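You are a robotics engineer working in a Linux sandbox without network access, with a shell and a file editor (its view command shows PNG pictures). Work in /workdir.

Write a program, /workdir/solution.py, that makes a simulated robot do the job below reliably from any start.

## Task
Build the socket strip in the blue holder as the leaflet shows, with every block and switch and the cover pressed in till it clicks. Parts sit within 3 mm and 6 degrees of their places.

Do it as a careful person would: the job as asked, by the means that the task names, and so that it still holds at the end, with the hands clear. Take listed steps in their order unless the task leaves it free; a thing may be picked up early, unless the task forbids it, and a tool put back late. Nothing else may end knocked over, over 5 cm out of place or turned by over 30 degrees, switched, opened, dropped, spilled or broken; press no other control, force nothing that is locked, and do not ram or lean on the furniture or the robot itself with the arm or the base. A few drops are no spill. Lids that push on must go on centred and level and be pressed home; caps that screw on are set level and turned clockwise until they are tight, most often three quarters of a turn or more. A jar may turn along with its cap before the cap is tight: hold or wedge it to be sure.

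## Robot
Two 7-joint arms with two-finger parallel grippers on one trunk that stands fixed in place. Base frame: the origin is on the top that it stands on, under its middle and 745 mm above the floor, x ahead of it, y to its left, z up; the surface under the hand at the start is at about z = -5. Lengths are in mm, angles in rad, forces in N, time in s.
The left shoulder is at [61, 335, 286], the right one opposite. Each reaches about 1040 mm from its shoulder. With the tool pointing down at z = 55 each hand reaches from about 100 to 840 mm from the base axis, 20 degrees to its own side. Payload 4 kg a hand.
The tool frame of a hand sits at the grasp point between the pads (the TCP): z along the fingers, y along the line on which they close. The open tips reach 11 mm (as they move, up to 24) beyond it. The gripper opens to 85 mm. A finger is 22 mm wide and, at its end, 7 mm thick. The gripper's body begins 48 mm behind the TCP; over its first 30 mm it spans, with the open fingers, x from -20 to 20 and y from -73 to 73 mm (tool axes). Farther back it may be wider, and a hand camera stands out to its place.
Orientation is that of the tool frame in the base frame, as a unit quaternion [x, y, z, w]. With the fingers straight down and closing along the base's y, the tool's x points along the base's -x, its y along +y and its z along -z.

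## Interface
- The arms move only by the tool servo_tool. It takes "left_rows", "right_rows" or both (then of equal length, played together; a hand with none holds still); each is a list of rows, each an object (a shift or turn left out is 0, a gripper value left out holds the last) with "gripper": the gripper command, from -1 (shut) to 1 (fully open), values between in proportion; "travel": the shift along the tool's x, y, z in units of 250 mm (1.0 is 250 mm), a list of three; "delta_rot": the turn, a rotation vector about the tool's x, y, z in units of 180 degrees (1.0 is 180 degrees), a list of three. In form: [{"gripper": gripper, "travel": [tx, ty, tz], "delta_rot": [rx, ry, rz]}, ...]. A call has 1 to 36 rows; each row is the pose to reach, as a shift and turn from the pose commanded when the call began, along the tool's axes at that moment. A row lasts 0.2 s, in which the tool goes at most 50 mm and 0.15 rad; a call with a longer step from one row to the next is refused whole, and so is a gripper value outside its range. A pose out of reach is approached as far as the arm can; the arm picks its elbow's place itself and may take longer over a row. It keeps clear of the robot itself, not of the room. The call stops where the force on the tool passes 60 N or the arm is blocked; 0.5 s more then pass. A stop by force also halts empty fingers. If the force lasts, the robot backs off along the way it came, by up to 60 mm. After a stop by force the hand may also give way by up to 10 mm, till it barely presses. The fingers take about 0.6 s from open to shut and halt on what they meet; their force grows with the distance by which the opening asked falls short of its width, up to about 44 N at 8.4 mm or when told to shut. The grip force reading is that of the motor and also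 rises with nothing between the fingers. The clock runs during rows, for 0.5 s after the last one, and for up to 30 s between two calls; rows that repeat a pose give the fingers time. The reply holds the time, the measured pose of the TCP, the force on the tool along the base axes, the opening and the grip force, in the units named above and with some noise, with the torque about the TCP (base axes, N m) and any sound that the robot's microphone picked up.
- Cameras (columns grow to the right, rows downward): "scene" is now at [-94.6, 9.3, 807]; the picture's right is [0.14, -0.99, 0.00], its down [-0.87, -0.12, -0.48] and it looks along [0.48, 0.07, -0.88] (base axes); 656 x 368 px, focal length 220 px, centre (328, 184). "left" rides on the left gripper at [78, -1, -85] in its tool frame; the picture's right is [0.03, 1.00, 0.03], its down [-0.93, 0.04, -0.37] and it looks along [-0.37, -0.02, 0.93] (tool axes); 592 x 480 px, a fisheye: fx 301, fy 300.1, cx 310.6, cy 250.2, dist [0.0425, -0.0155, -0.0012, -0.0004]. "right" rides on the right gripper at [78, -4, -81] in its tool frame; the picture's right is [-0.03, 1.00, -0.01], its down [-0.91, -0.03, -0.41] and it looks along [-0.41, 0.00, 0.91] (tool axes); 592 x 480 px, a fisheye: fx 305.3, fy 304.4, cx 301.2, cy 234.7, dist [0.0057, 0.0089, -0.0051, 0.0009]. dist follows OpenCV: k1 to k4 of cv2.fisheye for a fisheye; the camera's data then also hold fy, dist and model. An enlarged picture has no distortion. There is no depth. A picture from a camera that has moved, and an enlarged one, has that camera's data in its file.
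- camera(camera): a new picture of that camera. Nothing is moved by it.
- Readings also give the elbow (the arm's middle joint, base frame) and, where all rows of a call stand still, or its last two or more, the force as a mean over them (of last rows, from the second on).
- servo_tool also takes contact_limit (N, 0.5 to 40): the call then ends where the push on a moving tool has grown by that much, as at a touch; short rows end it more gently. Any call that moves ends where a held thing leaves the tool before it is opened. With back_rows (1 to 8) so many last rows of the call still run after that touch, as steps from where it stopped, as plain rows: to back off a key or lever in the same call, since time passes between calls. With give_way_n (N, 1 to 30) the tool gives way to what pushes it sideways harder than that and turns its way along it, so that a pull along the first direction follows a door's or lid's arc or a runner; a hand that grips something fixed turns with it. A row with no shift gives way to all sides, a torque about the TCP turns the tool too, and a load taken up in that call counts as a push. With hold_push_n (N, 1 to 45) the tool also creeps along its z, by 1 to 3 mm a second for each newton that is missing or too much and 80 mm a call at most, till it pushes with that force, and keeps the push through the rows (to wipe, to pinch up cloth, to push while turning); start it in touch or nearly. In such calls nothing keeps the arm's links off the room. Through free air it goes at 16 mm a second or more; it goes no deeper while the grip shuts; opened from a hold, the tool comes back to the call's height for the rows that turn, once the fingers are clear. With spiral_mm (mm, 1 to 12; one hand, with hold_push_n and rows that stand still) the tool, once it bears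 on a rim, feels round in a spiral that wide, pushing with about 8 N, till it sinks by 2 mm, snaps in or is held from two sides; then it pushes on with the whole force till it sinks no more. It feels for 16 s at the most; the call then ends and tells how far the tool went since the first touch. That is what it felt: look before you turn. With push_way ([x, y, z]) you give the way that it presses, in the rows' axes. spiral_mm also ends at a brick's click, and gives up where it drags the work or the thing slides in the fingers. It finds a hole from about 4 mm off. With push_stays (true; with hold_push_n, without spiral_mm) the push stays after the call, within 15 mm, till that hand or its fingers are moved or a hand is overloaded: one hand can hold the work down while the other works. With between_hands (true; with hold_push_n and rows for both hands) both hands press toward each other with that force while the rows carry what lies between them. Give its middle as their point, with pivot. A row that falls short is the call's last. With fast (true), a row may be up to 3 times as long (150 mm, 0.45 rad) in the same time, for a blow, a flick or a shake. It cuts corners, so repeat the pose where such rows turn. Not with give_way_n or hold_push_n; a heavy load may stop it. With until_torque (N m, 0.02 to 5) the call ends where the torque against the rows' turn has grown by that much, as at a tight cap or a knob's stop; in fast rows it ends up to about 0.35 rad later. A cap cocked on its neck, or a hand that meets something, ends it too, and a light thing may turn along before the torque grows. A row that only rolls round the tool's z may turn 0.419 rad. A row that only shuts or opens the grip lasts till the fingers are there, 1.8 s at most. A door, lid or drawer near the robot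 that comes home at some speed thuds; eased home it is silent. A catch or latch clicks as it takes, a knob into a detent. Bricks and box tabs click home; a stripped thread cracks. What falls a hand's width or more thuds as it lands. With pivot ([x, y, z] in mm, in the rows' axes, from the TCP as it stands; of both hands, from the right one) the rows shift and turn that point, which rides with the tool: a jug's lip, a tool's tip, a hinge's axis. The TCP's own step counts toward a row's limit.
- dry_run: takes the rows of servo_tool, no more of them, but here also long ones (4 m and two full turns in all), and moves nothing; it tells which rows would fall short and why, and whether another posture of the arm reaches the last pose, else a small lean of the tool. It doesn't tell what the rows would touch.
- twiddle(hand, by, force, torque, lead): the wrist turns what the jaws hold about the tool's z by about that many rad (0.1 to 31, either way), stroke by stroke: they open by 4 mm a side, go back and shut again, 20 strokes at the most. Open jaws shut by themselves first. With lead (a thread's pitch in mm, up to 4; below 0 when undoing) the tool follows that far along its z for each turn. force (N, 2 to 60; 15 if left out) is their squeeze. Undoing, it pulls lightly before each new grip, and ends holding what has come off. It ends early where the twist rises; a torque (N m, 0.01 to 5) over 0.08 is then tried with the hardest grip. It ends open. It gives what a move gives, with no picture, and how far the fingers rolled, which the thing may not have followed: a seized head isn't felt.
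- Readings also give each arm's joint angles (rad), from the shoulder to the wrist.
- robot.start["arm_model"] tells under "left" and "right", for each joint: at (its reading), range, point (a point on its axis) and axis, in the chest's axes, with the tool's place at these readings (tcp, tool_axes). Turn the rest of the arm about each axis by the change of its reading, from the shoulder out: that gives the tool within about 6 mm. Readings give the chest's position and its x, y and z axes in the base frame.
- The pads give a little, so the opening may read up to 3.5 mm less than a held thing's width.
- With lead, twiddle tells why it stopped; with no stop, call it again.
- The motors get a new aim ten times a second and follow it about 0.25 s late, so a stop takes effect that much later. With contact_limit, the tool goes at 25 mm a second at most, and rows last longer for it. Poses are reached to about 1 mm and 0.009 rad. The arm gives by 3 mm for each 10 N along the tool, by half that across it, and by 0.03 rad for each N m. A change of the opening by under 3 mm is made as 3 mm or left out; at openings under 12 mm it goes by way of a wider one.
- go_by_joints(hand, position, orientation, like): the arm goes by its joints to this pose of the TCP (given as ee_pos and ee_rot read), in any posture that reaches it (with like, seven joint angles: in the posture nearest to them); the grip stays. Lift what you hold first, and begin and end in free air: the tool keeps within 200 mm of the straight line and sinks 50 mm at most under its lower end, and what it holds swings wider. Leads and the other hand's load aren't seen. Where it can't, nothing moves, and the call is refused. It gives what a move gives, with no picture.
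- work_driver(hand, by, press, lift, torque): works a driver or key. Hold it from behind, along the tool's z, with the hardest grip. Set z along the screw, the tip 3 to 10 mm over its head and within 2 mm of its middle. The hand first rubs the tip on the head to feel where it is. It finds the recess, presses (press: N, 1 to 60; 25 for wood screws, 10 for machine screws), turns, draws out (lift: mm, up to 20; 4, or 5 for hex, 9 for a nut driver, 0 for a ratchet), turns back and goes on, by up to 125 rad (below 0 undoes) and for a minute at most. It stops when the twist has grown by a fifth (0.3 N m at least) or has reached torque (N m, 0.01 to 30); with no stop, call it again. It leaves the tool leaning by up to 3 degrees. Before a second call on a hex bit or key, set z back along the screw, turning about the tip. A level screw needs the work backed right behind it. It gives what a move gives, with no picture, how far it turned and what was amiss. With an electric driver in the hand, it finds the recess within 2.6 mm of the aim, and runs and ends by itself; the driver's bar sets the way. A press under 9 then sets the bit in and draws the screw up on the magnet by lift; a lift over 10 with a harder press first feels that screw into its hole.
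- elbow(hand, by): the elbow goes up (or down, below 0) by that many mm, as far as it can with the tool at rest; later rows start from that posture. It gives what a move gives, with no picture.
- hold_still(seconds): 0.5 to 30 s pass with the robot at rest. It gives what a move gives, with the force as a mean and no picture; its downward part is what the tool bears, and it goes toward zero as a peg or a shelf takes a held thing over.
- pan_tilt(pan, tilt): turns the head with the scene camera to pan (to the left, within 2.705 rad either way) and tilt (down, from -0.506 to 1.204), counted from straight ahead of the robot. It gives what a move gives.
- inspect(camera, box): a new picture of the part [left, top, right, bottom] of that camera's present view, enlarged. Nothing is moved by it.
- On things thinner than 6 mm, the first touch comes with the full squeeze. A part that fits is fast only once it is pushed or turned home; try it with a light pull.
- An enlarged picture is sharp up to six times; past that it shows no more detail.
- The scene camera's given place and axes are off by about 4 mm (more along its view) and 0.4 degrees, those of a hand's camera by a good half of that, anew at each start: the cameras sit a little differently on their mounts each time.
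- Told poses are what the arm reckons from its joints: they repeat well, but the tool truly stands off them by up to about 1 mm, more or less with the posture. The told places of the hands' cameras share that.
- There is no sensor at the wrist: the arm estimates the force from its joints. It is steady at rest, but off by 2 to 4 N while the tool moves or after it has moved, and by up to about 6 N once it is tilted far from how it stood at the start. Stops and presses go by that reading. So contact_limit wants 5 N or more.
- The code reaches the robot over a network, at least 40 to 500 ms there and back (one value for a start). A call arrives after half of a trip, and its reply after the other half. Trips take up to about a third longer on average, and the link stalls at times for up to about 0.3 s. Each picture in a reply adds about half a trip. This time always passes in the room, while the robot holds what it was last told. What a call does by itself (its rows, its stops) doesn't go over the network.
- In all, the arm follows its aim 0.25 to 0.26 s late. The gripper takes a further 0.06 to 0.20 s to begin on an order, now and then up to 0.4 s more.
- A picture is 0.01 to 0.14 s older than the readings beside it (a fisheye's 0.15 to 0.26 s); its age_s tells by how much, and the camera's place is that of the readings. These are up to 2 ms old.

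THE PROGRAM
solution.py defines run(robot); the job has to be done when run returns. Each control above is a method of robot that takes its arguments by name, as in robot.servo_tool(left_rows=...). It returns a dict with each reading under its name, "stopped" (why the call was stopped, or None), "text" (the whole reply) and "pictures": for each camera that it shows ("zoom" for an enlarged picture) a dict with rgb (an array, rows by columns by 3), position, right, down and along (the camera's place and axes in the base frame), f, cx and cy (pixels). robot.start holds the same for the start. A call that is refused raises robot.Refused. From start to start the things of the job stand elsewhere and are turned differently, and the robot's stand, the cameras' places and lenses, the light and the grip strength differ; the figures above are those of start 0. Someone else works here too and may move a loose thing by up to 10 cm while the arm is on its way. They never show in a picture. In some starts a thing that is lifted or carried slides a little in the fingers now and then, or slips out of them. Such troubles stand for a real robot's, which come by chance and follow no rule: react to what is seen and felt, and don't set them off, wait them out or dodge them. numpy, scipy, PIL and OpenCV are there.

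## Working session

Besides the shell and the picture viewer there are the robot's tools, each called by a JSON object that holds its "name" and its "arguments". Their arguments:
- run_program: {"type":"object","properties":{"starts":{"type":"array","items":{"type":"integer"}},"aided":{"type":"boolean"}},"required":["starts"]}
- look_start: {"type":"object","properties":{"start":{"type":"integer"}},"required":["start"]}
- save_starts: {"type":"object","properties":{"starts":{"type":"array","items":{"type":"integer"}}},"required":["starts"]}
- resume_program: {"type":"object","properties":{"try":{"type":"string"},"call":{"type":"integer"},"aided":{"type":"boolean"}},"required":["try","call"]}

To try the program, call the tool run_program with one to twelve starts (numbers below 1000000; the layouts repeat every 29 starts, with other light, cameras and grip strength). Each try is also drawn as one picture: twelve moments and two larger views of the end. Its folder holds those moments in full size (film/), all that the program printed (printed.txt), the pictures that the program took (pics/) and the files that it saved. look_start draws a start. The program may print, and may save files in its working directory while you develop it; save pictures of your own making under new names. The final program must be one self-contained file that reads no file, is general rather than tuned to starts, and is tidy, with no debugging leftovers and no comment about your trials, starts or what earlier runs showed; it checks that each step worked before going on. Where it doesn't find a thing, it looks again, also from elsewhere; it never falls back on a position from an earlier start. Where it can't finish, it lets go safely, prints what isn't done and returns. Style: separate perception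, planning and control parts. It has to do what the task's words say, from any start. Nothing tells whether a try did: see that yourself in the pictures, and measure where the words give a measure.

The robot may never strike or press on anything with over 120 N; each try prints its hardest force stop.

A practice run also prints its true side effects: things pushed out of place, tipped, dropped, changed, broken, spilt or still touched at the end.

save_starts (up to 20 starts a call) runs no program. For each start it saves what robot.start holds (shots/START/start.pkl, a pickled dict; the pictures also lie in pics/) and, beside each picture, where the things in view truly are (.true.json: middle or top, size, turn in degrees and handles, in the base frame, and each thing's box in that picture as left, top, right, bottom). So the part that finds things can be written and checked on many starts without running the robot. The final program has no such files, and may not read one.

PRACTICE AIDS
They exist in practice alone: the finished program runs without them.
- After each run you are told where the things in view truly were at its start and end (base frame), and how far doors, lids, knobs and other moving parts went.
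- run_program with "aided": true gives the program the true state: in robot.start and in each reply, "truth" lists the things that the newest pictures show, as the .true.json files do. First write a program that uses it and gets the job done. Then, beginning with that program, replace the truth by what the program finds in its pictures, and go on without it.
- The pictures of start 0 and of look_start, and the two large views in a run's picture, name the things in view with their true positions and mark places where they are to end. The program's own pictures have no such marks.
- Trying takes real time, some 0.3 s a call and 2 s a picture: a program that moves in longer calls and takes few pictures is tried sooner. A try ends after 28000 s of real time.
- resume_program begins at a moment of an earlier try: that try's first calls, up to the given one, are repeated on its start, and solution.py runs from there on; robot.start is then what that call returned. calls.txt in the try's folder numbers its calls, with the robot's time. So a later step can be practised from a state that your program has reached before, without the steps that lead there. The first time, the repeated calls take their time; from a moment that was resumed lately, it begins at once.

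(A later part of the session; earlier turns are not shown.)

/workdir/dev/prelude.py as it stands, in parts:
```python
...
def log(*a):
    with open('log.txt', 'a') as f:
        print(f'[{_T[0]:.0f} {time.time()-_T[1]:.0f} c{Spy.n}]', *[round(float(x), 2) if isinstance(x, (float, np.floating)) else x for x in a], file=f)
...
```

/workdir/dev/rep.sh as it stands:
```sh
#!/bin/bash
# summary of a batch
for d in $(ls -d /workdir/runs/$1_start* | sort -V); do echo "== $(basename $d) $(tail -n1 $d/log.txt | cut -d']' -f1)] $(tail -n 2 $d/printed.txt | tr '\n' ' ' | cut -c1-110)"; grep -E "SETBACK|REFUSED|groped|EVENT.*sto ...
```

```bash
cd /workdir; dev/rep.sh 020 16; for s in 0 3 4 5; do echo; awk '/-- cover/{f=1} f' runs/020_start$s/log.txt | grep -vE "keep|bench|[-]- " | cut -c1-150 | head -13; done
```

```text
== 020_start0 [2257 1933 c1325] Stopped: the left arm fell short: stopped in row 4 (left hand): the held thing left the tool; the commanded po
[460 500 c294] REFUSED go_by_joints it found no way there; nothing moved
[477 519 c304] SETBACK the left arm fell short: out of reach
[1067 1046 c652] SETBACK no room to put the red switch in
[1311 1216 c789] EVENT stopped in row 8 (right hand): the arm was blocked
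[1313 1218 c791] SETBACK the yellow switch does not go home
[1520 1378 c899] SETBACK no room to put the green switch in
[1651 1462 c966] SETBACK no room to put the green switch in
[1767 1539 c1023] SETBACK no room to put the green switch in
[2129 1830 c1263] EVENT stopped in row 5 (right hand): the held thing left the tool
[2129 1830 c1263] SETBACK the right arm fell short: stopped in row 5 (right hand): the held thing left the tool
[2157 1852 c1275] EVENT stopped in row 4 (left hand): the held thing left the tool
[2157 1852 c1275] SETBACK the left arm fell short: stopped in row 4 (left hand): the held thing left the tool
[2185 1872 c1288] EVENT stopped in row 4 (left hand): the held thing left the tool
[2185 1872 c1288] SETBACK the left arm fell short: stopped in row 4 (left hand): the held thing left the tool
[2214 1896 c1302] EVENT stopped in row 4 (left hand): the held thing left the tool
[2214 1896 c1302] SETBACK the left arm fell short: stopped in row 4 (left hand): the held thing left the tool
== 020_start1 [569 495 c224] Stopped: no way to bring the rail to its seat. Not done: rail, rail, mains, fuse, breaker, lamp, outlet, outle
[174 246 c78] SETBACK no room to put the rail in
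[258 300 c108] SETBACK no way to bring the rail to its seat
[335 349 c137] SETBACK no way to bring the rail to its seat
[410 395 c166] SETBACK no way to bring the rail to its seat
[494 446 c195] SETBACK no way to bring the rail to its seat
[569 495 c224] SETBACK no way to bring the rail to its seat
== 020_start3 [1824 1610 c1083] The socket strip is built. 
[214 284 c126] EVENT stopped in row 2 (right hand): it sank and bears again, or is held from two sides
[214 284 c126] groped [ 0.12 -1.81  3.65]
[247 309 c149] SETBACK the fingers missed the mains
[1279 1177 c804] REFUSED go_by_joints it found no way there; nothing moved
[1375 1254 c868] SETBACK the fingers missed the charger
[1479 1324 c907] SETBACK the fingers missed the charger
[1582 1393 c951] SETBACK the fingers missed the charger
== 020_start4 [2448 1977 c1319] The socket strip is built. 
[457 478 c273] EVENT stopped in row 3 (left hand): the held thing left the tool
[459 479 c275] SETBACK the left arm fell short: stopped in row 3 (left hand): the held thing left the tool
[607 590 c331] SETBACK no room to set the breaker down
[892 827 c482] EVENT stopped in row 8 (right hand): the arm was blocked
[895 829 c484] SETBACK the lamp does not go home
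[913 846 c495] EVENT stopped in row 8 (right hand): the arm was blocked (hand on something outside)
[1288 1163 c704] SETBACK no room to put the red switch in
[1424 1256 c768] EVENT stopped in row 7 (right hand): the force on the tool passed its limit at 60 N (the readings are from after 
[1594 1378 c875] EVENT stopped in row 5 (left hand): the held thing left the tool
[1596 1379 c877] SETBACK the left arm fell short: stopped in row 5 (left hand): the held thing left the tool
[1792 1517 c981] REFUSED go_by_joints it found no way there; nothing moved
[1842 1556 c1016] SETBACK no room to put the blue switch in
[2009 1671 c1102] EVENT go_by_joints stopped (left hand): the held thing left the tool
[2011 1672 c1104] SETBACK the left arm fell short: stopped (left hand): the held thing left the tool
[2129 1742 c1155] SETBACK no room to put the charger in
[2230 1803 c1198] EVENT go_by_joints stopped (left hand): the held thing left the tool
== 020_start5 [1862 1603 c1004] The socket strip is built. 
[634 585 c341] REFUSED go_by_joints it found no way there; nothing moved
[638 591 c342] REFUSED go_by_joints it found no way there; nothing moved
[1047 966 c584] EVENT stopped in row 2 (right hand): it sank and bears again, or is held from two sides
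[1047 966 c584] groped [0.31 4.29 7.59]
[1190 1074 c668] REFUSED go_by_joints it found no way there; nothing moved
[1267 1149 c707] groped [-0.76  1.13  7.03]
[1373 1224 c766] SETBACK no room to put the blue switch in
[1510 1304 c818] SETBACK no room to put the blue switch in
[1842 1576 c994] EVENT stopped in row 5 (right hand): the held thing left the tool
[1842 1576 c994] SETBACK the right arm fell short: stopped in row 5 (right hand): the held thing left the tool
== 020_start7 [1525 1332 c814] Stopped: no way to bring the red switch to its seat. Not done: charger, red switch, yellow switch, green switc
[350 376 c229] SETBACK no room to set the fuse down
[475 464 c280] SETBACK no room to set the fuse down
[775 739 c446] EVENT stopped in row 5 (right hand): the force on the tool passed its limit at 60 N (the readings are from after th
[1126 1019 c669] SETBACK no room to set the red switch down
[1192 1074 c698] SETBACK no way to bring the red switch to its seat
[1279 1141 c727] SETBACK no way to bring the red switch to its seat
[1358 1204 c756] SETBACK no way to bring the red switch to its seat
[1441 1268 c785] SETBACK no way to bring the red switch to its seat
[1525 1332 c814] SETBACK no way to bring the red switch to its seat

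[2079 1782 c1217] route cover 54.2 14 [('r', 20, 55, 0, 460, 321), ('r', 20, 55, 0, 271, 382)]
[2087 1790 c1227] confirm cover 4 0.86 [ 0.06 -0.67  0.  ] 0.01 False at [459.68 320.22   9.93]
[2094 1794 c1232] grip 54.64 54.4
[2099 1801 c1238] hold [(0.81, [0.2, -0.1, 0.3], -0.3), (0.77, [0.3, -0.1, 0.3], -0.4)]
[2105 1809 c1247] base 4 0.48 [0.22 0.32 0.  ] -92.29 at [270.74 382.75  11.31]
[2114 1817 c1253] insert 11.09 3.09 [ 0.21 -0.13  3.87]
[2116 1819 c1255] press right 14.0
[2125 1824 c1261] push 15 [271.  388.9  58.2] [-1.3, -3.9, 13.0] False 0.56
[2128 1828 c1262] EVENT servo_tool None snap
[2128 1828 c1262] push 28 [271.4 389.1  57. ] [-1.8, -3.5, 27.2] True 0.38
[2129 1830 c1263] EVENT servo_tool stopped in row 5 (right hand): the held thing left the tool; the commanded pose is now the measured one None
[2129 1830 c1263] SETBACK the right arm fell short: stopped in row 5 (right hand): the held thing left the tool; the commanded pose is now the measure
[2130 1831 c1264] press left 14.0

[1756 1538 c1035] route cover 57.58 30 [('l', 20, 59, 0, 463, 410), ('l', 20, 59, 0, 273, 374)]
[1765 1546 c1043] confirm cover 3 0.85 [ 2.7   2.01 -0.  ] 0.08 False at [465.62 412.49  19.46]
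[1772 1551 c1048] grip 59.4 59.7
[1779 1563 c1056] hold [(0.99, [0.3, -0.0, 1.9], -0.1), (0.95, [0.1, 0.1, 2.2], -0.2)]
[1784 1570 c1063] base 3 0.49 [-0.56 -0.43 -0.  ] -90.44 at [272.68 373.77  17.98]
[1793 1585 c1069] insert 12.05 4.05 [1.01 1.02 4.56]
[1795 1587 c1071] press right 7.0
[1820 1604 c1081] push 15 [272.9 383.1  65.6] [-2.4, -2.2, 14.5] False 1.11
[1822 1608 c1082] EVENT servo_tool None snap
[1822 1608 c1082] push 28 [273.6 383.4  64.3] [-2.5, -2.6, 27.9] True 0.98
[1824 1610 c1083] proud -0.16 from [272.75 381.98  64.46]

[2364 1892 c1259] route cover 50.79 31 [('r', 0, 58, 0, 412, 247), ('r', 0, 58, 0, 246, 270)]
[2383 1907 c1269] confirm cover 3 0.92 [ 1.53 -0.42 -0.  ] 0.05 False at [413.58 246.99  11.56]
[2392 1913 c1276] grip 58.44 58.4
[2399 1921 c1284] hold [(0.84, [-0.3, -0.2, 0.5], -0.1), (0.8, [-0.3, -0.1, 0.5], -0.1)]
[2405 1928 c1291] base 3 0.42 [-0.67 -0.36  0.  ] -85.99 at [245.28 269.73  12.97]
[2411 1936 c1294] insert 11.86 3.86 [ 0.47 -0.27  3.48]
[2414 1938 c1296] press right 0.0
[2424 1946 c1304] push 15 [245.7 269.9  59.1] [-0.1, -2.2, 14.0] False 0.61
[2426 1950 c1305] EVENT servo_tool None snap
[2426 1950 c1305] push 28 [245.6 269.3  58.1] [-0.2, -0.8, 27.0] True 0.66
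[2427 1953 c1306] EVENT servo_tool stopped in row 5 (right hand): the held thing left the tool; the commanded pose is now the measured one None
[2427 1953 c1306] SETBACK the right arm fell short: stopped in row 5 (right hand): the held thing left the tool; the commanded pose is now the measure
[2429 1954 c1307] press right 7.0

[1774 1505 c945] route cover 35.55 4 [('r', 0, 60, 0, 444, 84), ('r', 0, 60, 0, 262, 114)]
[1785 1514 c953] confirm cover 3 0.84 [-0.67  0.73  0.  ] 0.06 False at [443.36  84.72   7.21]
[1796 1522 c960] grip 59.81 59.5
[1804 1532 c968] hold [(0.92, [0.5, 0.1, 0.3], 0.1), (0.88, [0.5, 0.1, 0.3], 0.1)]
[1811 1540 c975] base 3 0.4 [ 0.01  0.4  -0.  ] -92.14 at [262.05 114.14   9.12]
[1821 1551 c981] insert 12.14 4.14 [-0.13 -0.05  3.33]
[1824 1554 c983] press right 0.0
[1836 1564 c991] push 15 [262.7 113.8  56.1] [-0.1, -2.6, 14.1] False 0.66
[1839 1569 c992] push 28 [262.9 113.7  55.7] [-0.5, -1.3, 27.6] False 0.91
[1841 1574 c993] EVENT servo_tool None snap
[1841 1574 c993] push 38 [263.  113.4  54.4] [1.2, -1.7, 38.0] True 0.77
[1842 1576 c994] EVENT servo_tool stopped in row 5 (right hand): the held thing left the tool; the commanded pose is now the measured one None
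[1842 1576 c994] SETBACK the right arm fell short: stopped in row 5 (right hand): the held thing left the tool; the commanded pose is now the measured
```

View /workdir/runs/020_start3/film.png

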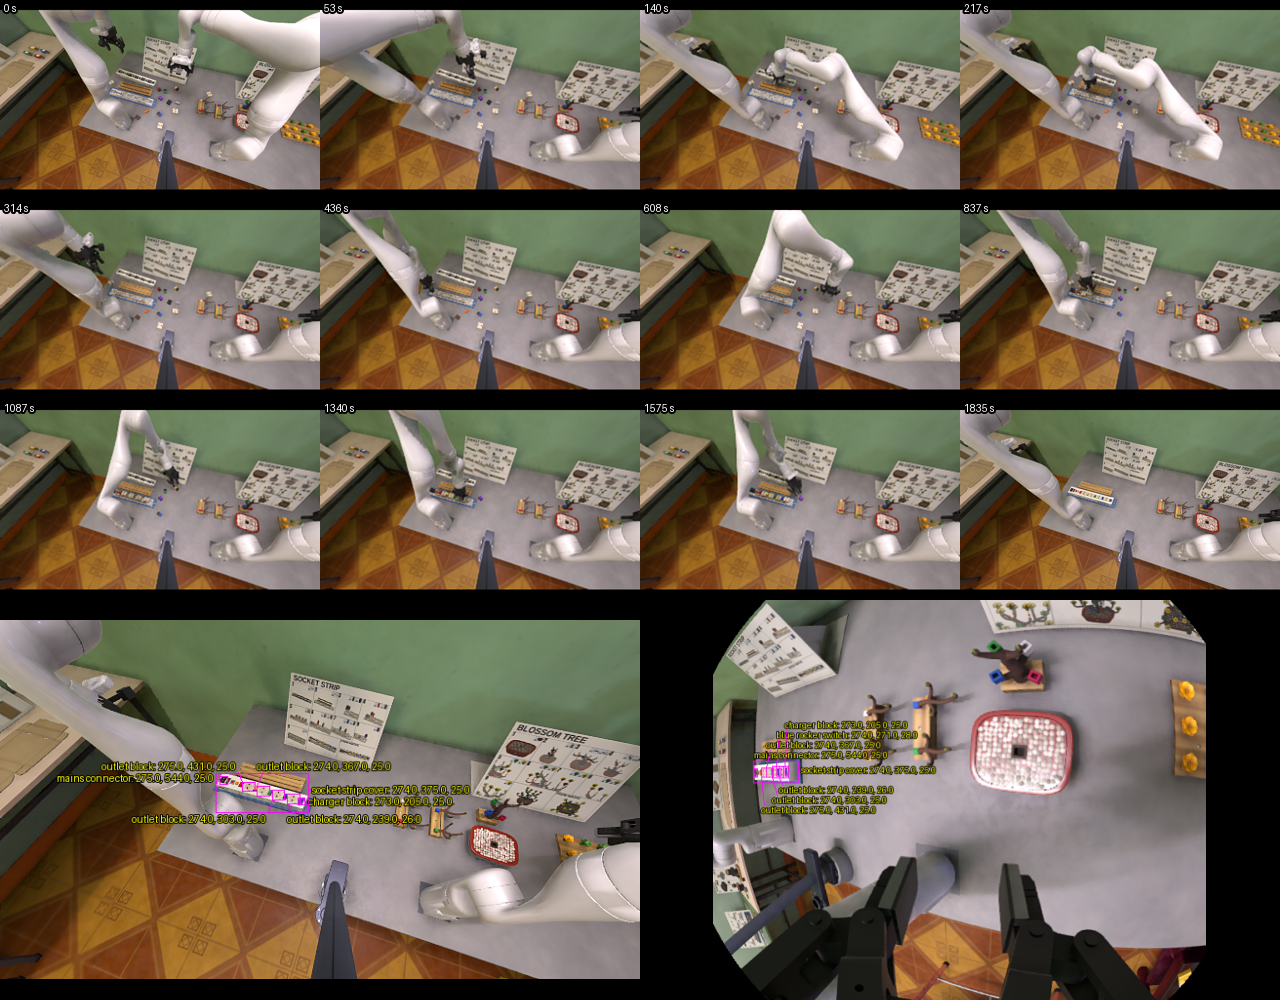

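```bash
cd /workdir && cat > dev/ctx.sh <<'E'
#!/bin/bash
# ctx.sh run pattern before after [max]
grep -vE "bench|[-]- |faces" /workdir/runs/$1/log.txt | sed -E 's/^\[[0-9]+ [0-9]+ /[/; s/; the commanded.*//; s/ +/ /g' | awk '/ keep /{k=$3; next} {print $0, k; k=""}' | grep -E -m ${5:-9} -B$3 -A$4 "$2" | cut -c1-${W:-170}
E
chmod +x dev/ctx.sh; dev/ctx.sh 020_start0 "yellow switch does not" 9 7; echo; dev/ctx.sh 020_start4 "lamp does not" 9 9; echo; dev/ctx.sh 020_start4 "passed its limit" 5 1; echo;  dev/ctx.sh 020_start7 "passed its limit" 5 1; echo; dev/ctx.sh 020_start5 groped 7 4; for s in 0 1 3 4 5 7; do grep -m1 bench runs/020_start$s/log.txt | cut -c1-70; done
```

```text
[c765] grip 22.53 22.4 
[c770] hold [(0.91, [0.3, 0.0, -0.0], 0.1), (0.87, [1.2, 0.1, -1.3], -0.3)] k062hold
[c772] base 1 0.37 [-0.2 -0.25 -0. ] -92.34 at [270.93 382.2 11.41] k063base
[c778] insert 11.09 7.59 [ 0.4 -0.21 8.9 ] 
[c780] press right 14.0 
[c787] push 15 [272.8 414. 67.2] [0.5, 0.4, 12.9] False 0.9 
[c788] push 28 [272.9 414.2 66.7] [0.2, -1.5, 27.0] False 0.87 
[c789] EVENT servo_tool stopped in row 8 (right hand): the arm was blocked 
[c790] proud 4.54 from [272.03 409.08 62.46] 
[c791] SETBACK the yellow switch does not go home 
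[c791] press left 7.0 
[c801] push 15 [264.3 403.9 66. ] [-2.9, 1.9, 15.9] False 0.16 
[c802] push 28 [264.9 403.2 65.4] [-1.1, -0.8, 26.3] False 0.67 
[c803] EVENT servo_tool None snap 
[c803] push 38 [262.5 400. 59.9] [-2.8, -1.1, 36.0] True 0.93 
[c804] proud -1.78 from [263.86 404.57 61.68] 
[c839] confirm green switch 1 0.87 [-0.01 0.22 0. ] 0.17 True at [ 398.76 -137.56 1.78] k065confirm

[c464] grip 12.05 12.0 
[c468] hold [(0.79, [0.2, 0.3, 0.1], -0.1), (0.85, [-0.7, 0.3, -1.1], -0.1)] k040hold
[c470] base 1 0.49 [ 1.36 -0.11 0. ] -85.91 at [246.42 269.68 12.53] k041base
[c473] insert 11.86 4.86 [-0.38 0.02 8.67] 
[c475] press right 7.0 
[c480] push 15 [239.1 385.8 67.3] [0.6, -1.7, 13.2] False 1.56 
[c481] push 28 [239.8 386.8 66.6] [1.6, -3.0, 28.2] False 0.91 
[c482] EVENT servo_tool stopped in row 8 (right hand): the arm was blocked 
[c483] proud 4.08 from [238.42 381.61 63.12] 
[c484] SETBACK the lamp does not go home 
[c484] press right 14.0 
[c492] push 15 [238.9 379.8 68.3] [1.3, -1.6, 14.2] False 0.4 
[c493] push 28 [239.1 380.4 67.7] [1.0, -2.7, 27.2] False 0.64 
[c494] push 38 [239.7 380. 66.8] [0.7, -2.8, 36.9] False 0.16 
[c495] EVENT servo_tool stopped in row 8 (right hand): the arm was blocked (hand on something outside) 
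[c496] proud -1.91 from [238.64 378.47 63.91] 
[c525] route outlet 72.75 47 [('l', 20, 38, 1, 163, -164), ('l', 20, 38, 1, 243, 324)] k042survey
[c529] confirm outlet 1 0.82 [1.27 0.21 0. ] 0.09 True at [ 164.1 -164.24 11.94] k043confirm
[c536] grip 38.16 38.0 

[c758] insert 11.86 7.86 [-0.01 0.13 8.97] 
[c760] press right 0.0 
[c765] push 15 [240.1 358.5 68.2] [-1.4, -3.1, 14.7] False 0.92 
[c766] push 28 [240. 359.1 67.3] [-0.4, -2.0, 27.4] False 1.27 
[c767] push 38 [239.9 359.6 66.9] [-0.6, -2.9, 38.1] False 1.61 
[c768] EVENT servo_tool stopped in row 7 (right hand): the force on the tool passed its limit at 60 N (the readings are from after the stop) 
[c769] proud 0.29 from [240.13 354.96 63.61] 

[c435] insert 11.08 7.08 [-0.45 0.47 8.4 ] 
[c437] press right 0.0 
[c443] push 15 [254. 289.1 69.1] [-2.2, -2.7, 14.4] False 1.18 
[c444] push 28 [254.6 290.6 68.6] [-3.0, -4.3, 28.3] False 0.49 
[c445] push 38 [255.2 290.9 68.1] [-2.4, -3.4, 38.2] False 1.25 
[c446] EVENT servo_tool stopped in row 5 (right hand): the force on the tool passed its limit at 60 N (the readings are from after the stop) 
[c447] proud 1.79 from [253.05 285.52 64.11] 

[c564] route red switch 43.8 23 [('r', 0, 25, 5, 308, -182), ('r', 0, 25, 5, 266, 200)] 
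[c568] confirm red switch 1 0.86 [-1.01 -0.49 -0. ] 0.45 True at [ 306.99 -182.49 8.76] k051confirm
[c572] grip 24.66 24.3 
[c576] hold [(0.83, [0.2, 0.1, 0.1], 0.9), (0.86, [2.2, 0.1, -2.9], -1.1)] k052hold
[c578] base 1 0.51 [-0.56 -0.17 -0. ] -92.07 at [262.03 111.95 9.22] k053base
[c583] insert 12.14 9.64 [ 0.01 1.29 12.09] 
[c584] EVENT servo_tool stopped in row 2 (right hand): it sank and bears again, or is held from two sides 
[c584] groped [0.31 4.29 7.59] 
[c586] press right 0.0 
[c592] push 15 [266.4 201.5 61.8] [-1.1, -1.5, 11.9] False 0.73 
[c593] EVENT servo_tool None snap 
[c593] push 28 [265.9 201.3 59.7] [-0.5, -1.0, 27.6] True 1.19 
--
[c672] hold [(0.91, [0.5, 0.1, -0.2], 0.2), (0.7, [1.4, 0.0, -0.8], -0.9)] k062hold
[c680] route green switch 43.89 12 [('r', 0, 25, 5, 20, 142), ('r', 0, 25, 5, 261, 74)] 
[c687] confirm green switch 1 0.84 [-0.8 -0.78 -0. ] 0.42 True at [ 19.2 141.22 8.76] k063confirm
[c694] grip 24.66 24.3 
[c698] hold [(0.85, [-0.5, -0.1, -0.5], -0.3), (0.85, [0.6, -0.0, -2.3], -0.9)] k064hold
[c700] base 1 0.47 [ 0.31 -0.76 0. ] -91.95 at [262.52 113. 9.22] k065base
[c706] insert 12.14 9.14 [-0.16 0.43 11.83] 
[c707] groped [-0.76 1.13 7.03] 
[c709] press right 0.0 
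[c714] push 15 [261.9 74.2 64.1] [-0.7, -1.0, 15.8] False 1.01 
[c715] EVENT servo_tool None snap 
[c715] push 28 [262.3 74.9 59.8] [-1.2, -1.1, 26.1] True 1.26 
[87 169 c38] bench 0.94 -5.16 [('base', [271.0, 383.0, 11.3]), ('rack'
[91 186 c38] bench 1.03 -8.09 [('base', [174.0, 422.4, 9.3]), ('rack',
[86 179 c38] bench 1.02 2.01 [('base', [272.7, 374.8, 21.0]), ('rack',
[89 176 c38] bench 1.0 -5.13 [('base', [244.5, 269.5, 12.8]), ('rack',
[94 164 c39] bench 1.03 -8.71 [('base', [262.6, 113.3, 8.5]), ('rack',
[82 159 c39] bench 0.94 -2.12 [('base', [247.5, 171.2, 14.0]), ('rack'
```

```bash
cd /workdir && dev/ctx.sh 020_start3 "missed|groped" 4 0; echo; dev/ctx.sh 020_start7 "no room" 4 0; echo; dev/ctx.sh 020_start0 "no room" 5 0 2;  dev/ctx.sh 020_start0 "REFUSED" 3 3 1
```

```text
[c111] hold [(0.86, [-0.0, 0.0, 0.0], -0.0), (0.82, [-0.7, -0.1, 3.7], -0.7)] k007hold
[c119] base 4 0.59 [0.16 0.52 0. ] -90.0 at [274.33 375.62 17.81] k008base
[c125] insert 12.05 2.05 [ 1.32 1.29 14.15] 
[c126] EVENT servo_tool stopped in row 2 (right hand): it sank and bears again, or is held from two sides 
[c126] groped [ 0.12 -1.81 3.65] 
--
[c140] confirm mains 1 0.86 [0.68 1.41 0. ] 0.07 True at [313.15 63.89 12.7 ] k009confirm
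[c140] route mains 105.26 85 [('r', 40, 31, 5, 313, 64), ('r', 50, 31, 5, 56, 556), ('l', 10, 22, 1, 56, 556), ('l', 10, 22, 1, 274, 544)] 
[c144] confirm mains 1 0.81 [-1.03 -0.9 -0. ] 0.2 True at [312.12 62.99 12.7 ] k010confirm
[c148] grip 30.62 0.0 
[c149] SETBACK the fingers missed the mains 
--
[c855] confirm charger 2 0.87 [ 0.02 0.1 -0. ] 0.06 True at [330.32 140.16 11.77] k078confirm
[c855] route charger 99.31 13 [('l', 40, 24, 5, 330, 140), ('l', 50, 24, 5, 434, 34), ('l', 0, 24, 0, 434, 34), ('l', 0, 24, 0, 272, 206)] 
[c860] confirm charger 1 0.86 [1.76 1.29 0. ] 0.05 True at [332.08 141.45 11.77] k079confirm
[c867] grip 24.49 0.0 
[c868] SETBACK the fingers missed the charger 
[c898] route charger 103.94 12 [('l', 50, 24, 5, 328, 139), ('l', 40, 24, 5, 434, 34), ('l', 0, 24, 0, 434, 34), ('l', 0, 24, 0, 272, 206)] k080survey
[c902] confirm charger 1 0.87 [ 2.85 1.28 -0. ] 1.2 True at [331.24 140.3 11.77] k081confirm
[c906] grip 24.49 0.0 
[c907] SETBACK the fingers missed the charger 
[c938] route charger 120.79 13 [('l', 40, 24, 5, 329, 141), ('l', 50, 24, 5, 434, 34), ('l', 0, 24, 0, 434, 34), ('l', 0, 24, 0, 272, 206)] k082survey
[c943] confirm charger 1 0.86 [ 1.18 -2.77 -0. ] 0.49 True at [330.31 138.12 11.77] k083confirm
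[c950] grip 24.49 0.0 
[c951] SETBACK the fingers missed the charger 

[c210] route fuse 128.22 114 [('r', 20, 26, 0, 473, 9), ('r', 20, 26, 0, 128, 232), ('r', 50, 26, 0, 128, 232), ('r', 40, 26, 0, 488, 214), ('r', 0, 11, 6, 488, 214), ('r
[c214] confirm fuse 1 0.71 [ 0.59 0.31 -0. ] 0.23 True at [474.07 9.27 2.76] k017confirm
[c221] grip 26.27 26.5 
[c225] hold [(0.61, [0.3, -0.2, 0.1], -1.4), (0.83, [2.1, -0.1, -0.5], -0.6)] k018hold
[c229] SETBACK no room to set the fuse down 
[c258] route fuse 146.5 244 [('l', 0, 26, 0, 473, 9), ('l', 0, 26, 0, 524, 322), ('l', 50, 26, 0, 524, 322), ('l', 40, 26, 0, 452, -272), ('r', 0, 26, 5, 452, -272), ('r'
[c262] confirm fuse 1 0.83 [-0.2 0.08 0. ] 0.08 True at [472.82 9.51 2.76] k020confirm
[c269] grip 26.27 26.1 
[c273] hold [(0.87, [0.2, -0.1, -0.9], 0.1), (0.83, [0.5, -0.1, -1.4], 0.5)] k021hold
[c280] SETBACK no room to set the fuse down 
--
[c652] route red switch 133.68 144 [('r', 20, 23, 0, 230, -250), ('r', 20, 23, 0, 416, -128), ('r', 50, 23, 0, 416, -128), ('r', 40, 23, 0, 398, -236), ('r', 0, 23, 5, 39
[c656] confirm red switch 1 0.85 [ 0.17 -0.49 0. ] 0.11 True at [ 229.99 -250.81 5.02] k056confirm
[c661] grip 22.51 22.2 
[c665] hold [(0.38, [-0.2, -0.0, 0.1], -0.1), (0.76, [-1.3, 0.0, -0.7], -0.3)] k057hold
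[c669] SETBACK no room to set the red switch down 

[c626] route red switch 59.87 77 [('l', 0, 23, 5, 362, 124), ('l', 0, 23, 5, 274, 463)] 
[c632] confirm red switch 1 0.86 [ 0.07 -0.6 -0. ] 0.24 True at [362.07 123.4 10.8 ] k051confirm
[c639] grip 22.53 22.4 
[c643] hold [(0.84, [0.4, -0.1, 0.1], 0.9), (0.87, [2.0, -0.0, -2.3], -0.8)] k052hold
[c645] base 1 0.54 [ 0.62 -0.09 0. ] -92.25 at [271.31 382.21 11.41] k053base
[c652] SETBACK no room to put the red switch in 
--
[c862] route green switch 60.52 42 [('r', 0, 14, 6, 560, -92), ('r', 0, 14, 6, 269, 346)] 
[c869] confirm green switch 1 0.83 [-0.49 0.72 -0. ] 0.37 True at [559.51 -91.28 10.8 ] k068confirm
[c874] grip 14.08 13.9 
[c884] hold [(0.88, [0.2, -0.0, -0.0], -0.3), (0.9, [2.7, -0.2, -4.7], -1.6)] k069hold
[c886] base 1 0.38 [0.64 0.86 0. ] -92.28 at [271.57 383.06 11.41] k070base
[c899] SETBACK no room to put the green switch in 
[c282] route breaker 95.37 100 [('l', 40, 17, 0, 471, 101), ('l', 50, 17, 0, 326, 16), ('l', 0, 17, 5, 326, 16), ('l', 0, 17, 5, 276, 498)] 
[c286] confirm breaker 1 0.76 [ 0.4 -0.19 0. ] 0.58 True at [471.39 101.23 2.65] k023confirm
[c293] grip 16.9 16.8 
[c294] REFUSED go_by_joints it found no way there; nothing moved 
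[c304] SETBACK the left arm fell short: out of reach 
[c335] route breaker 98.88 92 [('l', 40, 17, 0, 471, 102), ('l', 50, 17, 0, 326, 16), ('l', 0, 17, 5, 326, 16), ('l', 0, 17, 5, 276, 498)] k024survey
[c339] confirm breaker 1 0.76 [ 0.7 -0.23 0. ] 0.42 True at [471.37 101.33 2.65] k025confirm
```

```bash
cd /workdir && wc -l src/*.py && ls dev && ls | head -50 && cat src/00_head.py src/10_geometry.py src/15_robot.py
```

```text
   13 src/00_head.py
  191 src/10_geometry.py
  118 src/15_robot.py
  175 src/20_kit.py
  250 src/30_vision.py
  222 src/35_search.py
   39 src/38_clutter.py
  192 src/40_bench.py
   98 src/50_space.py
  226 src/55_plan.py
  131 src/60_arm.py
  289 src/70_build.py
 1944 total
build.py
common.py
ctx.sh
ed.py
exp_base.py
exp_survey.py
lib0.py
maps.py
meas.py
meas_base.py
meas_fing.py
mont.py
plantest.py
prelude.py
rep.sh
show.py
stage1.py
stage2.py
data
dev
pics
runs
shots
solution.py
src
start0
tab.py
"""Builds the socket strip in the blue holder as its leaflet shows."""

from contextlib import suppress
from copy import copy
from functools import cached_property, lru_cache, partial
from heapq import heappop, heappush
from itertools import count, permutations, product

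import cv2
import numpy as np
from scipy.ndimage import distance_transform_edt, label, map_coordinates
from scipy.spatial.transform import Rotation

# ======================================================================
# Geometry
# ======================================================================

EX, EY, EZ = np.eye(3)
QUARTER = np.pi / 2


def unit(v):
    v = np.asarray(v, float)
    return v / (np.linalg.norm(v, axis=-1, keepdims=True) + 1e-12)


def turn(rotvec):
    return cv2.Rodrigues(np.asarray(rotvec, float))[0]


def rotvec_of(matrix):
    return Rotation.from_matrix(matrix).as_rotvec()


def heading(v):
    return np.arctan2(v[1], v[0])


def wrapped(angle):
    return (angle + np.pi) % (2 * np.pi) - np.pi


def swing(a, b):
    """The least turn that brings the direction a to b."""
    axis = np.cross(a, b)
    return turn(unit(axis) * np.arctan2(np.linalg.norm(axis), np.dot(a, b)))


def grid(xs, ys, zs):
    return np.stack(np.meshgrid(xs, ys, zs, indexing="ij"), -1).astype(float)


def sides_of(half):
    """Outward direction and both ends for each side of a level rectangle round the origin."""
    for out, along in ((EX, EY), (-EX, EY), (EY, EX), (-EY, EX)):
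        middle, arm = out * abs(out[:2] @ half), along * abs(along[:2] @ half)
        yield out, middle - arm, middle + arm


class Pose:
    """A rigid frame: origin p, axes in the columns of R."""

    def __init__(self, p=(0, 0, 0), R=np.eye(3)):
        self.p, self.R = np.array(p, float), np.array(R, float)

    def __matmul__(self, other):
        return Pose(self.p + self.R @ other.p, self.R @ other.R)

    def __call__(self, points):
        return np.asarray(points, float) @ self.R.T + self.p

    def local(self, points):
        return (np.asarray(points, float) - self.p) @ self.R

    def inverse(self):
        return Pose(-self.R.T @ self.p, self.R.T)

    def moved(self, shift):
        return Pose(self.p + shift, self.R)

    def raised(self, height):
        return self.moved(EZ * height)

    def turned(self, rotvec, about=None):
        about = self.p if about is None else about
        R = turn(rotvec)
        return Pose(about + R @ (self.p - about), R @ self.R)

    def nudged(self, x):
        """Shifted by x[:3] and turned by x[3:6], both in its own axes."""
        return self @ Pose(x[:3], turn(x[3:6]))

    def towards(self, other, share):
        step = self.inverse() @ other
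        return self @ Pose(step.p * share, turn(rotvec_of(step.R) * share))

    def gap(self, other):
        """Distance and angle to another pose."""
        return np.linalg.norm(other.p - self.p), np.linalg.norm(rotvec_of(self.R.T @ other.R))


class Box:
    """A solid box round the origin of a pose, padded all round by a radius."""

    def __init__(self, pose, half, radius=0.0):
        self.pose, self.half, self.radius = pose, np.array(half, float), radius

    @classmethod
    def between(cls, low, high):
        low, high = np.array(low, float), np.array(high, float)
        return cls(Pose((low + high) / 2), np.abs(high - low) / 2)

    @classmethod
    def capsule(cls, a, b, radius):
        way = np.subtract(b, a)
        return cls(Pose(a + way / 2, swing(EZ, unit(way))), EZ * np.linalg.norm(way) / 2, radius)

    def grown(self, margin):
        return Box(self.pose, np.maximum(self.half + margin, 0), self.radius)

    def scaled(self, scale):
        return Box(Pose(self.pose.p * scale, self.pose.R), self.half * scale)

    def placed(self, frame):
        return Box(frame @ self.pose, self.half, self.radius)

    def corners(self):
        return self.pose(np.array(list(product((-1, 1), repeat=3))) * (self.half + self.radius))

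    def surface(self, step):
        points = grid(*[np.linspace(-h, h, int(np.ceil(2 * h / step)) + 1) for h in self.half]).reshape(-1, 3)
        return self.pose(points[(np.abs(points) > self.half - 1e-6).any(1)])

    def distance(self, points):
        d = np.abs(self.pose.local(points)) - self.half
        return np.linalg.norm(np.maximum(d, 0), axis=-1) + np.minimum(d.max(-1), 0) - self.radius

    def entry(self, eye, ways):
        """After what multiple of each way a ray from the eye enters the box; infinite where it misses."""
        start, half = self.pose.local(eye), self.half + self.radius
        ways = ways @ self.pose.R + 1e-9
        a, b = (-half - start) / ways, (half - start) / ways
        enter, leave = np.minimum(a, b).max(-1), np.maximum(a, b).min(-1)
        return np.where((enter < leave) & (leave > 0), enter, np.inf)

    def hides(self, eye, points):
        return self.entry(eye, points - eye) < 1


class Edges:
    """Points along the edges of a model. Each has its edge's direction, the normals of the two faces
    that meet there and, where that is known, the direction in which the brighter side lies."""

    def __init__(self, rows=np.zeros((0, 5, 3))):
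        self.rows = rows
        self.points, self.tangents, self.face_a, self.face_b, self.bright = rows.transpose(1, 0, 2)

    @classmethod
    def line(cls, a, b, step, faces=(EZ, EZ), bright=(0, 0, 0)):
        a, b = np.array(a, float), np.array(b, float)
        count = max(1, int(round(np.linalg.norm(b - a) / step)))
        rows = np.tile(np.array([a, unit(b - a), *faces, bright], float), (count, 1, 1))
        rows[:, 0] += (np.arange(count)[:, None] + 0.5) / count * (b - a)
        return cls(rows)

    @classmethod
    def rectangle(cls, centre, half, step, bright=0):
        """A level rectangle; bright is 1 where the outside is the brighter side, -1 for the inside."""
        return cls.join(cls.line(a + centre, b + centre, step, bright=out * bright) for out, a, b in sides_of(half))

    @classmethod
    def rim(cls, z, half, step, slopes):
        """A level rectangle between two rings of faces whose normals rise at these angles."""
        return cls.join(cls.line(a + EZ * z, b + EZ * z, step, [out * np.cos(s) + EZ * np.sin(s) for s in slopes])
                        for out, a, b in sides_of(half))

    @classmethod
    def circle(cls, centre, radius, bright=0, raised=False):
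        outs = [turn(EZ * angle)[:, 0] for angle in np.linspace(0, 2 * np.pi, 16, endpoint=False)]
        return cls(np.array([[centre + out * radius, np.cross(EZ, out), EZ, out if raised else EZ, out * bright]
                             for out in outs]))

    @classmethod
    def join(cls, many):
        return cls(np.concatenate([edges.rows for edges in many]))

    def __getitem__(self, which):
        return Edges(self.rows[which])

    def __len__(self):
        return len(self.rows)

    def placed(self, pose, scale=1.0):
        rows = self.rows @ pose.R.T
        rows[:, 0] = (rows[:, 0] + pose.p) * scale
        return Edges(rows)

    def facing(self, eye):
        """Which points face an eye; what is only drawn on a face must not be seen edge-on."""
        sight = unit(eye - self.points)
        front = np.maximum((sight * self.face_a).sum(1), (sight * self.face_b).sum(1))
        return front > 0.2 * (self.face_a == self.face_b).all(1)


# ======================================================================
# Models: the robot
# ======================================================================

SIDES = ("left", "right")
UPPER_ARM, FOREARM, WRIST_TO_TCP = 420.8, 314.3, 309.5
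JOINT_LOW = np.array([-2.9, -2.0, -2.9, 0.3, -2.8, -1.9, -2.8])
JOINT_HIGH = np.array([2.9, 2.0, 2.9, 2.5, 2.8, 1.9, 2.8])
JOINT_LEVERS = np.array([400, 400, 300, 400, 200, 330, 120])
FULL_OPENING = 85.0
PAD_HALF_WIDTH, PAD_THICKNESS, PAD_LENGTH, PAD_RUBBER = 11.0, 6.57, 37.5, 1.41
PAD_GIVE = 0.3
FINGERTIPS = np.array([0, 0, 24.0])
FINGERS_DOWN = np.diag([1.0, -1.0, -1.0])
MAST = [Box.capsule((0, 0, 0), (0, 0, 55), 54), Box.between((-60, -28, 80), (73, 28, 108)),
        Box.capsule((-5, 0, 105), (-135, 0, 740), 22)]


def tip_reach(opening):
    """How far the fingertips stand beyond the TCP; they swing on links 57 mm long."""
    return np.sqrt(57.15 ** 2 - (opening / 2 - 5) ** 2) - 32.8


def finger_boxes(opening):
    """Both fingers with their linkage, in the tool's frame."""
    half, tip = opening / 2, tip_reach(opening)
    pieces = [(PAD_HALF_WIDTH, half, half + PAD_THICKNESS, tip - PAD_LENGTH, tip),
              (8, half + PAD_THICKNESS, half + 14, tip - 22, tip - 3),
              (10, half + PAD_THICKNESS, half + 21, tip - 40, tip - 22),
              (20, half, half + 34, tip - 62, tip - 41),
              (20, half, 64 + opening / 9, -95, -48 + opening / 8),
              (20, 0, half, -95, -48)]
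    return [Box.between((-x, side * y0, z0), (x, side * y1, z1))
            for x, y0, y1, z0, z1 in pieces for side in (1, -1)]


def pad_edges(opening):
    """The edges of the finger pads as the hand's own camera sees them, in the tool's frame."""
    tip, x, lines = tip_reach(opening - 0.4), PAD_HALF_WIDTH, []
    for side in (1, -1):
        inner, seam, outer = side * (opening / 2 + np.array([0, PAD_RUBBER, PAD_THICKNESS]))
        lines += [((x, seam, tip - 35), (x, seam, tip - 6), EY * side),
                  ((x, outer, tip - 35), (x, outer, tip - 6), EY * 0),
                  ((-x, inner, tip - 34), (-x, inner, tip - 6), -EX),
                  ((x, inner + side, tip - PAD_LENGTH), (x, outer - side, tip - PAD_LENGTH), EZ),
                  ((-7, inner, tip), (7, inner, tip), EZ)]
    return Edges.join(Edges.line(a, b, 1.0, (-EZ, -EZ), bright) for a, b, bright in lines)


@lru_cache(maxsize=None)
def hand_balls(opening):
    """The hand and wrist as balls (x, y, z, radius) in the tool's frame."""
    boxes = finger_boxes(opening)
    fine = np.concatenate([box.surface(7) for box in boxes[:4]])
    coarse = np.concatenate([box.surface(20) for box in boxes[4:]])
    body = [(0, 0, -90, 46), (0, 0, -130, 48), (0, 0, -180, 48), (0, 0, -245, 48), (0, 0, -310, 58),
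            (85, 0, -95, 31), (55, 0, -120, 30), (-40, 0, -97, 30), (50, 25, -152, 40), (50, -25, -152, 40)]
    return np.concatenate([as_balls(fine, 0), as_balls(coarse, 2), body])


def as_balls(points, radius):
    return np.column_stack([points, np.full(len(points), float(radius))])


class Chain:
    """The kinematics of one arm. Joint values times signs are the robot's own readings."""

    def __init__(self, side):
        sign = 1 if side == "left" else -1
        self.shoulder = np.array([60.0, 330.0 * sign, 285.8])
        self.signs = np.array([-sign, 1, sign, 1, sign, 1, sign])
        foot = self.shoulder * [1, 1, 0]
        self.column = [Box(Pose(foot - 10 * EZ), (51, 51, 10)), Box.capsule(foot, self.shoulder, 48)]

    def links(self, q):
        """Elbow, wrist and tool pose."""
        upper = turn(EZ * q[0]) @ turn(EY * q[1])
        fore = upper @ turn(EZ * q[2]) @ turn(EY * q[3])
        hand = fore @ turn(EZ * q[4]) @ turn(EY * q[5]) @ turn(EZ * (q[6] + np.pi))
        elbow = self.shoulder + UPPER_ARM * upper[:, 2]
        wrist = elbow + FOREARM * fore[:, 2]
        return elbow, wrist, Pose(wrist + WRIST_TO_TCP * hand[:, 2], hand)

    def tool(self, q):
        return self.links(q)[2]

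    def stand(self, q):
        """Foot plate, column and upper arm as solids."""
        return [*self.column, Box.capsule(self.shoulder, self.links(q)[0], 62)]

    def solids(self, q):
        elbow, wrist, tool = self.links(q)
        return self.stand(q) + [Box.capsule(elbow, wrist, 60), Box.capsule(wrist, tool.p, 60),
                                Box.between((-60, -75, -180), (110, 75, 24)).placed(tool)]

    def posture(self, tool, bend):
        """The elbow-up posture for a tool pose with the wrist bent either way (1, -1), if in reach."""
        way = tool.p - WRIST_TO_TCP * tool.R[:, 2] - self.shoulder
        span = np.linalg.norm(way)
        elbow = np.arccos(np.clip((span ** 2 - UPPER_ARM ** 2 - FOREARM ** 2) / (2 * UPPER_ARM * FOREARM), -1, 1))
        lift = np.arccos(way[2] / span) - np.arctan2(FOREARM * np.sin(elbow), UPPER_ARM + FOREARM * np.cos(elbow))
        rest = (turn(EZ * heading(way)) @ turn(EY * (lift + elbow))).T @ tool.R
        roll, pitch = heading(bend * rest[:, 2]), bend * np.arccos(np.clip(rest[2, 2], -1, 1))
        twist = heading(-(turn(EZ * roll) @ turn(EY * pitch)).T @ rest[:, 0])
        q = np.array([heading(way), lift, 0, elbow, roll, pitch, twist])
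        return q if (q > JOINT_LOW).all() and (q < JOINT_HIGH).all() else None

    def with_tips_at(self, q, point):
        """The posture q with shoulder and elbow reset so that the fingertips come near a point."""
        q, free = q.copy(), [0, 1, 3]
        for _ in range(8):
            here = self.tool(q)(FINGERTIPS)
            slopes = np.array([self.tool(q + 1e-3 * step)(FINGERTIPS) - here for step in np.eye(7)[free]]) / 1e-3
            q[free] += np.clip(np.linalg.solve(slopes @ slopes.T + 400 * np.eye(3), slopes @ (point - here)), -0.3, 0.3)
            q[free] = np.clip(q, JOINT_LOW, JOINT_HIGH)[free]
        return q
```

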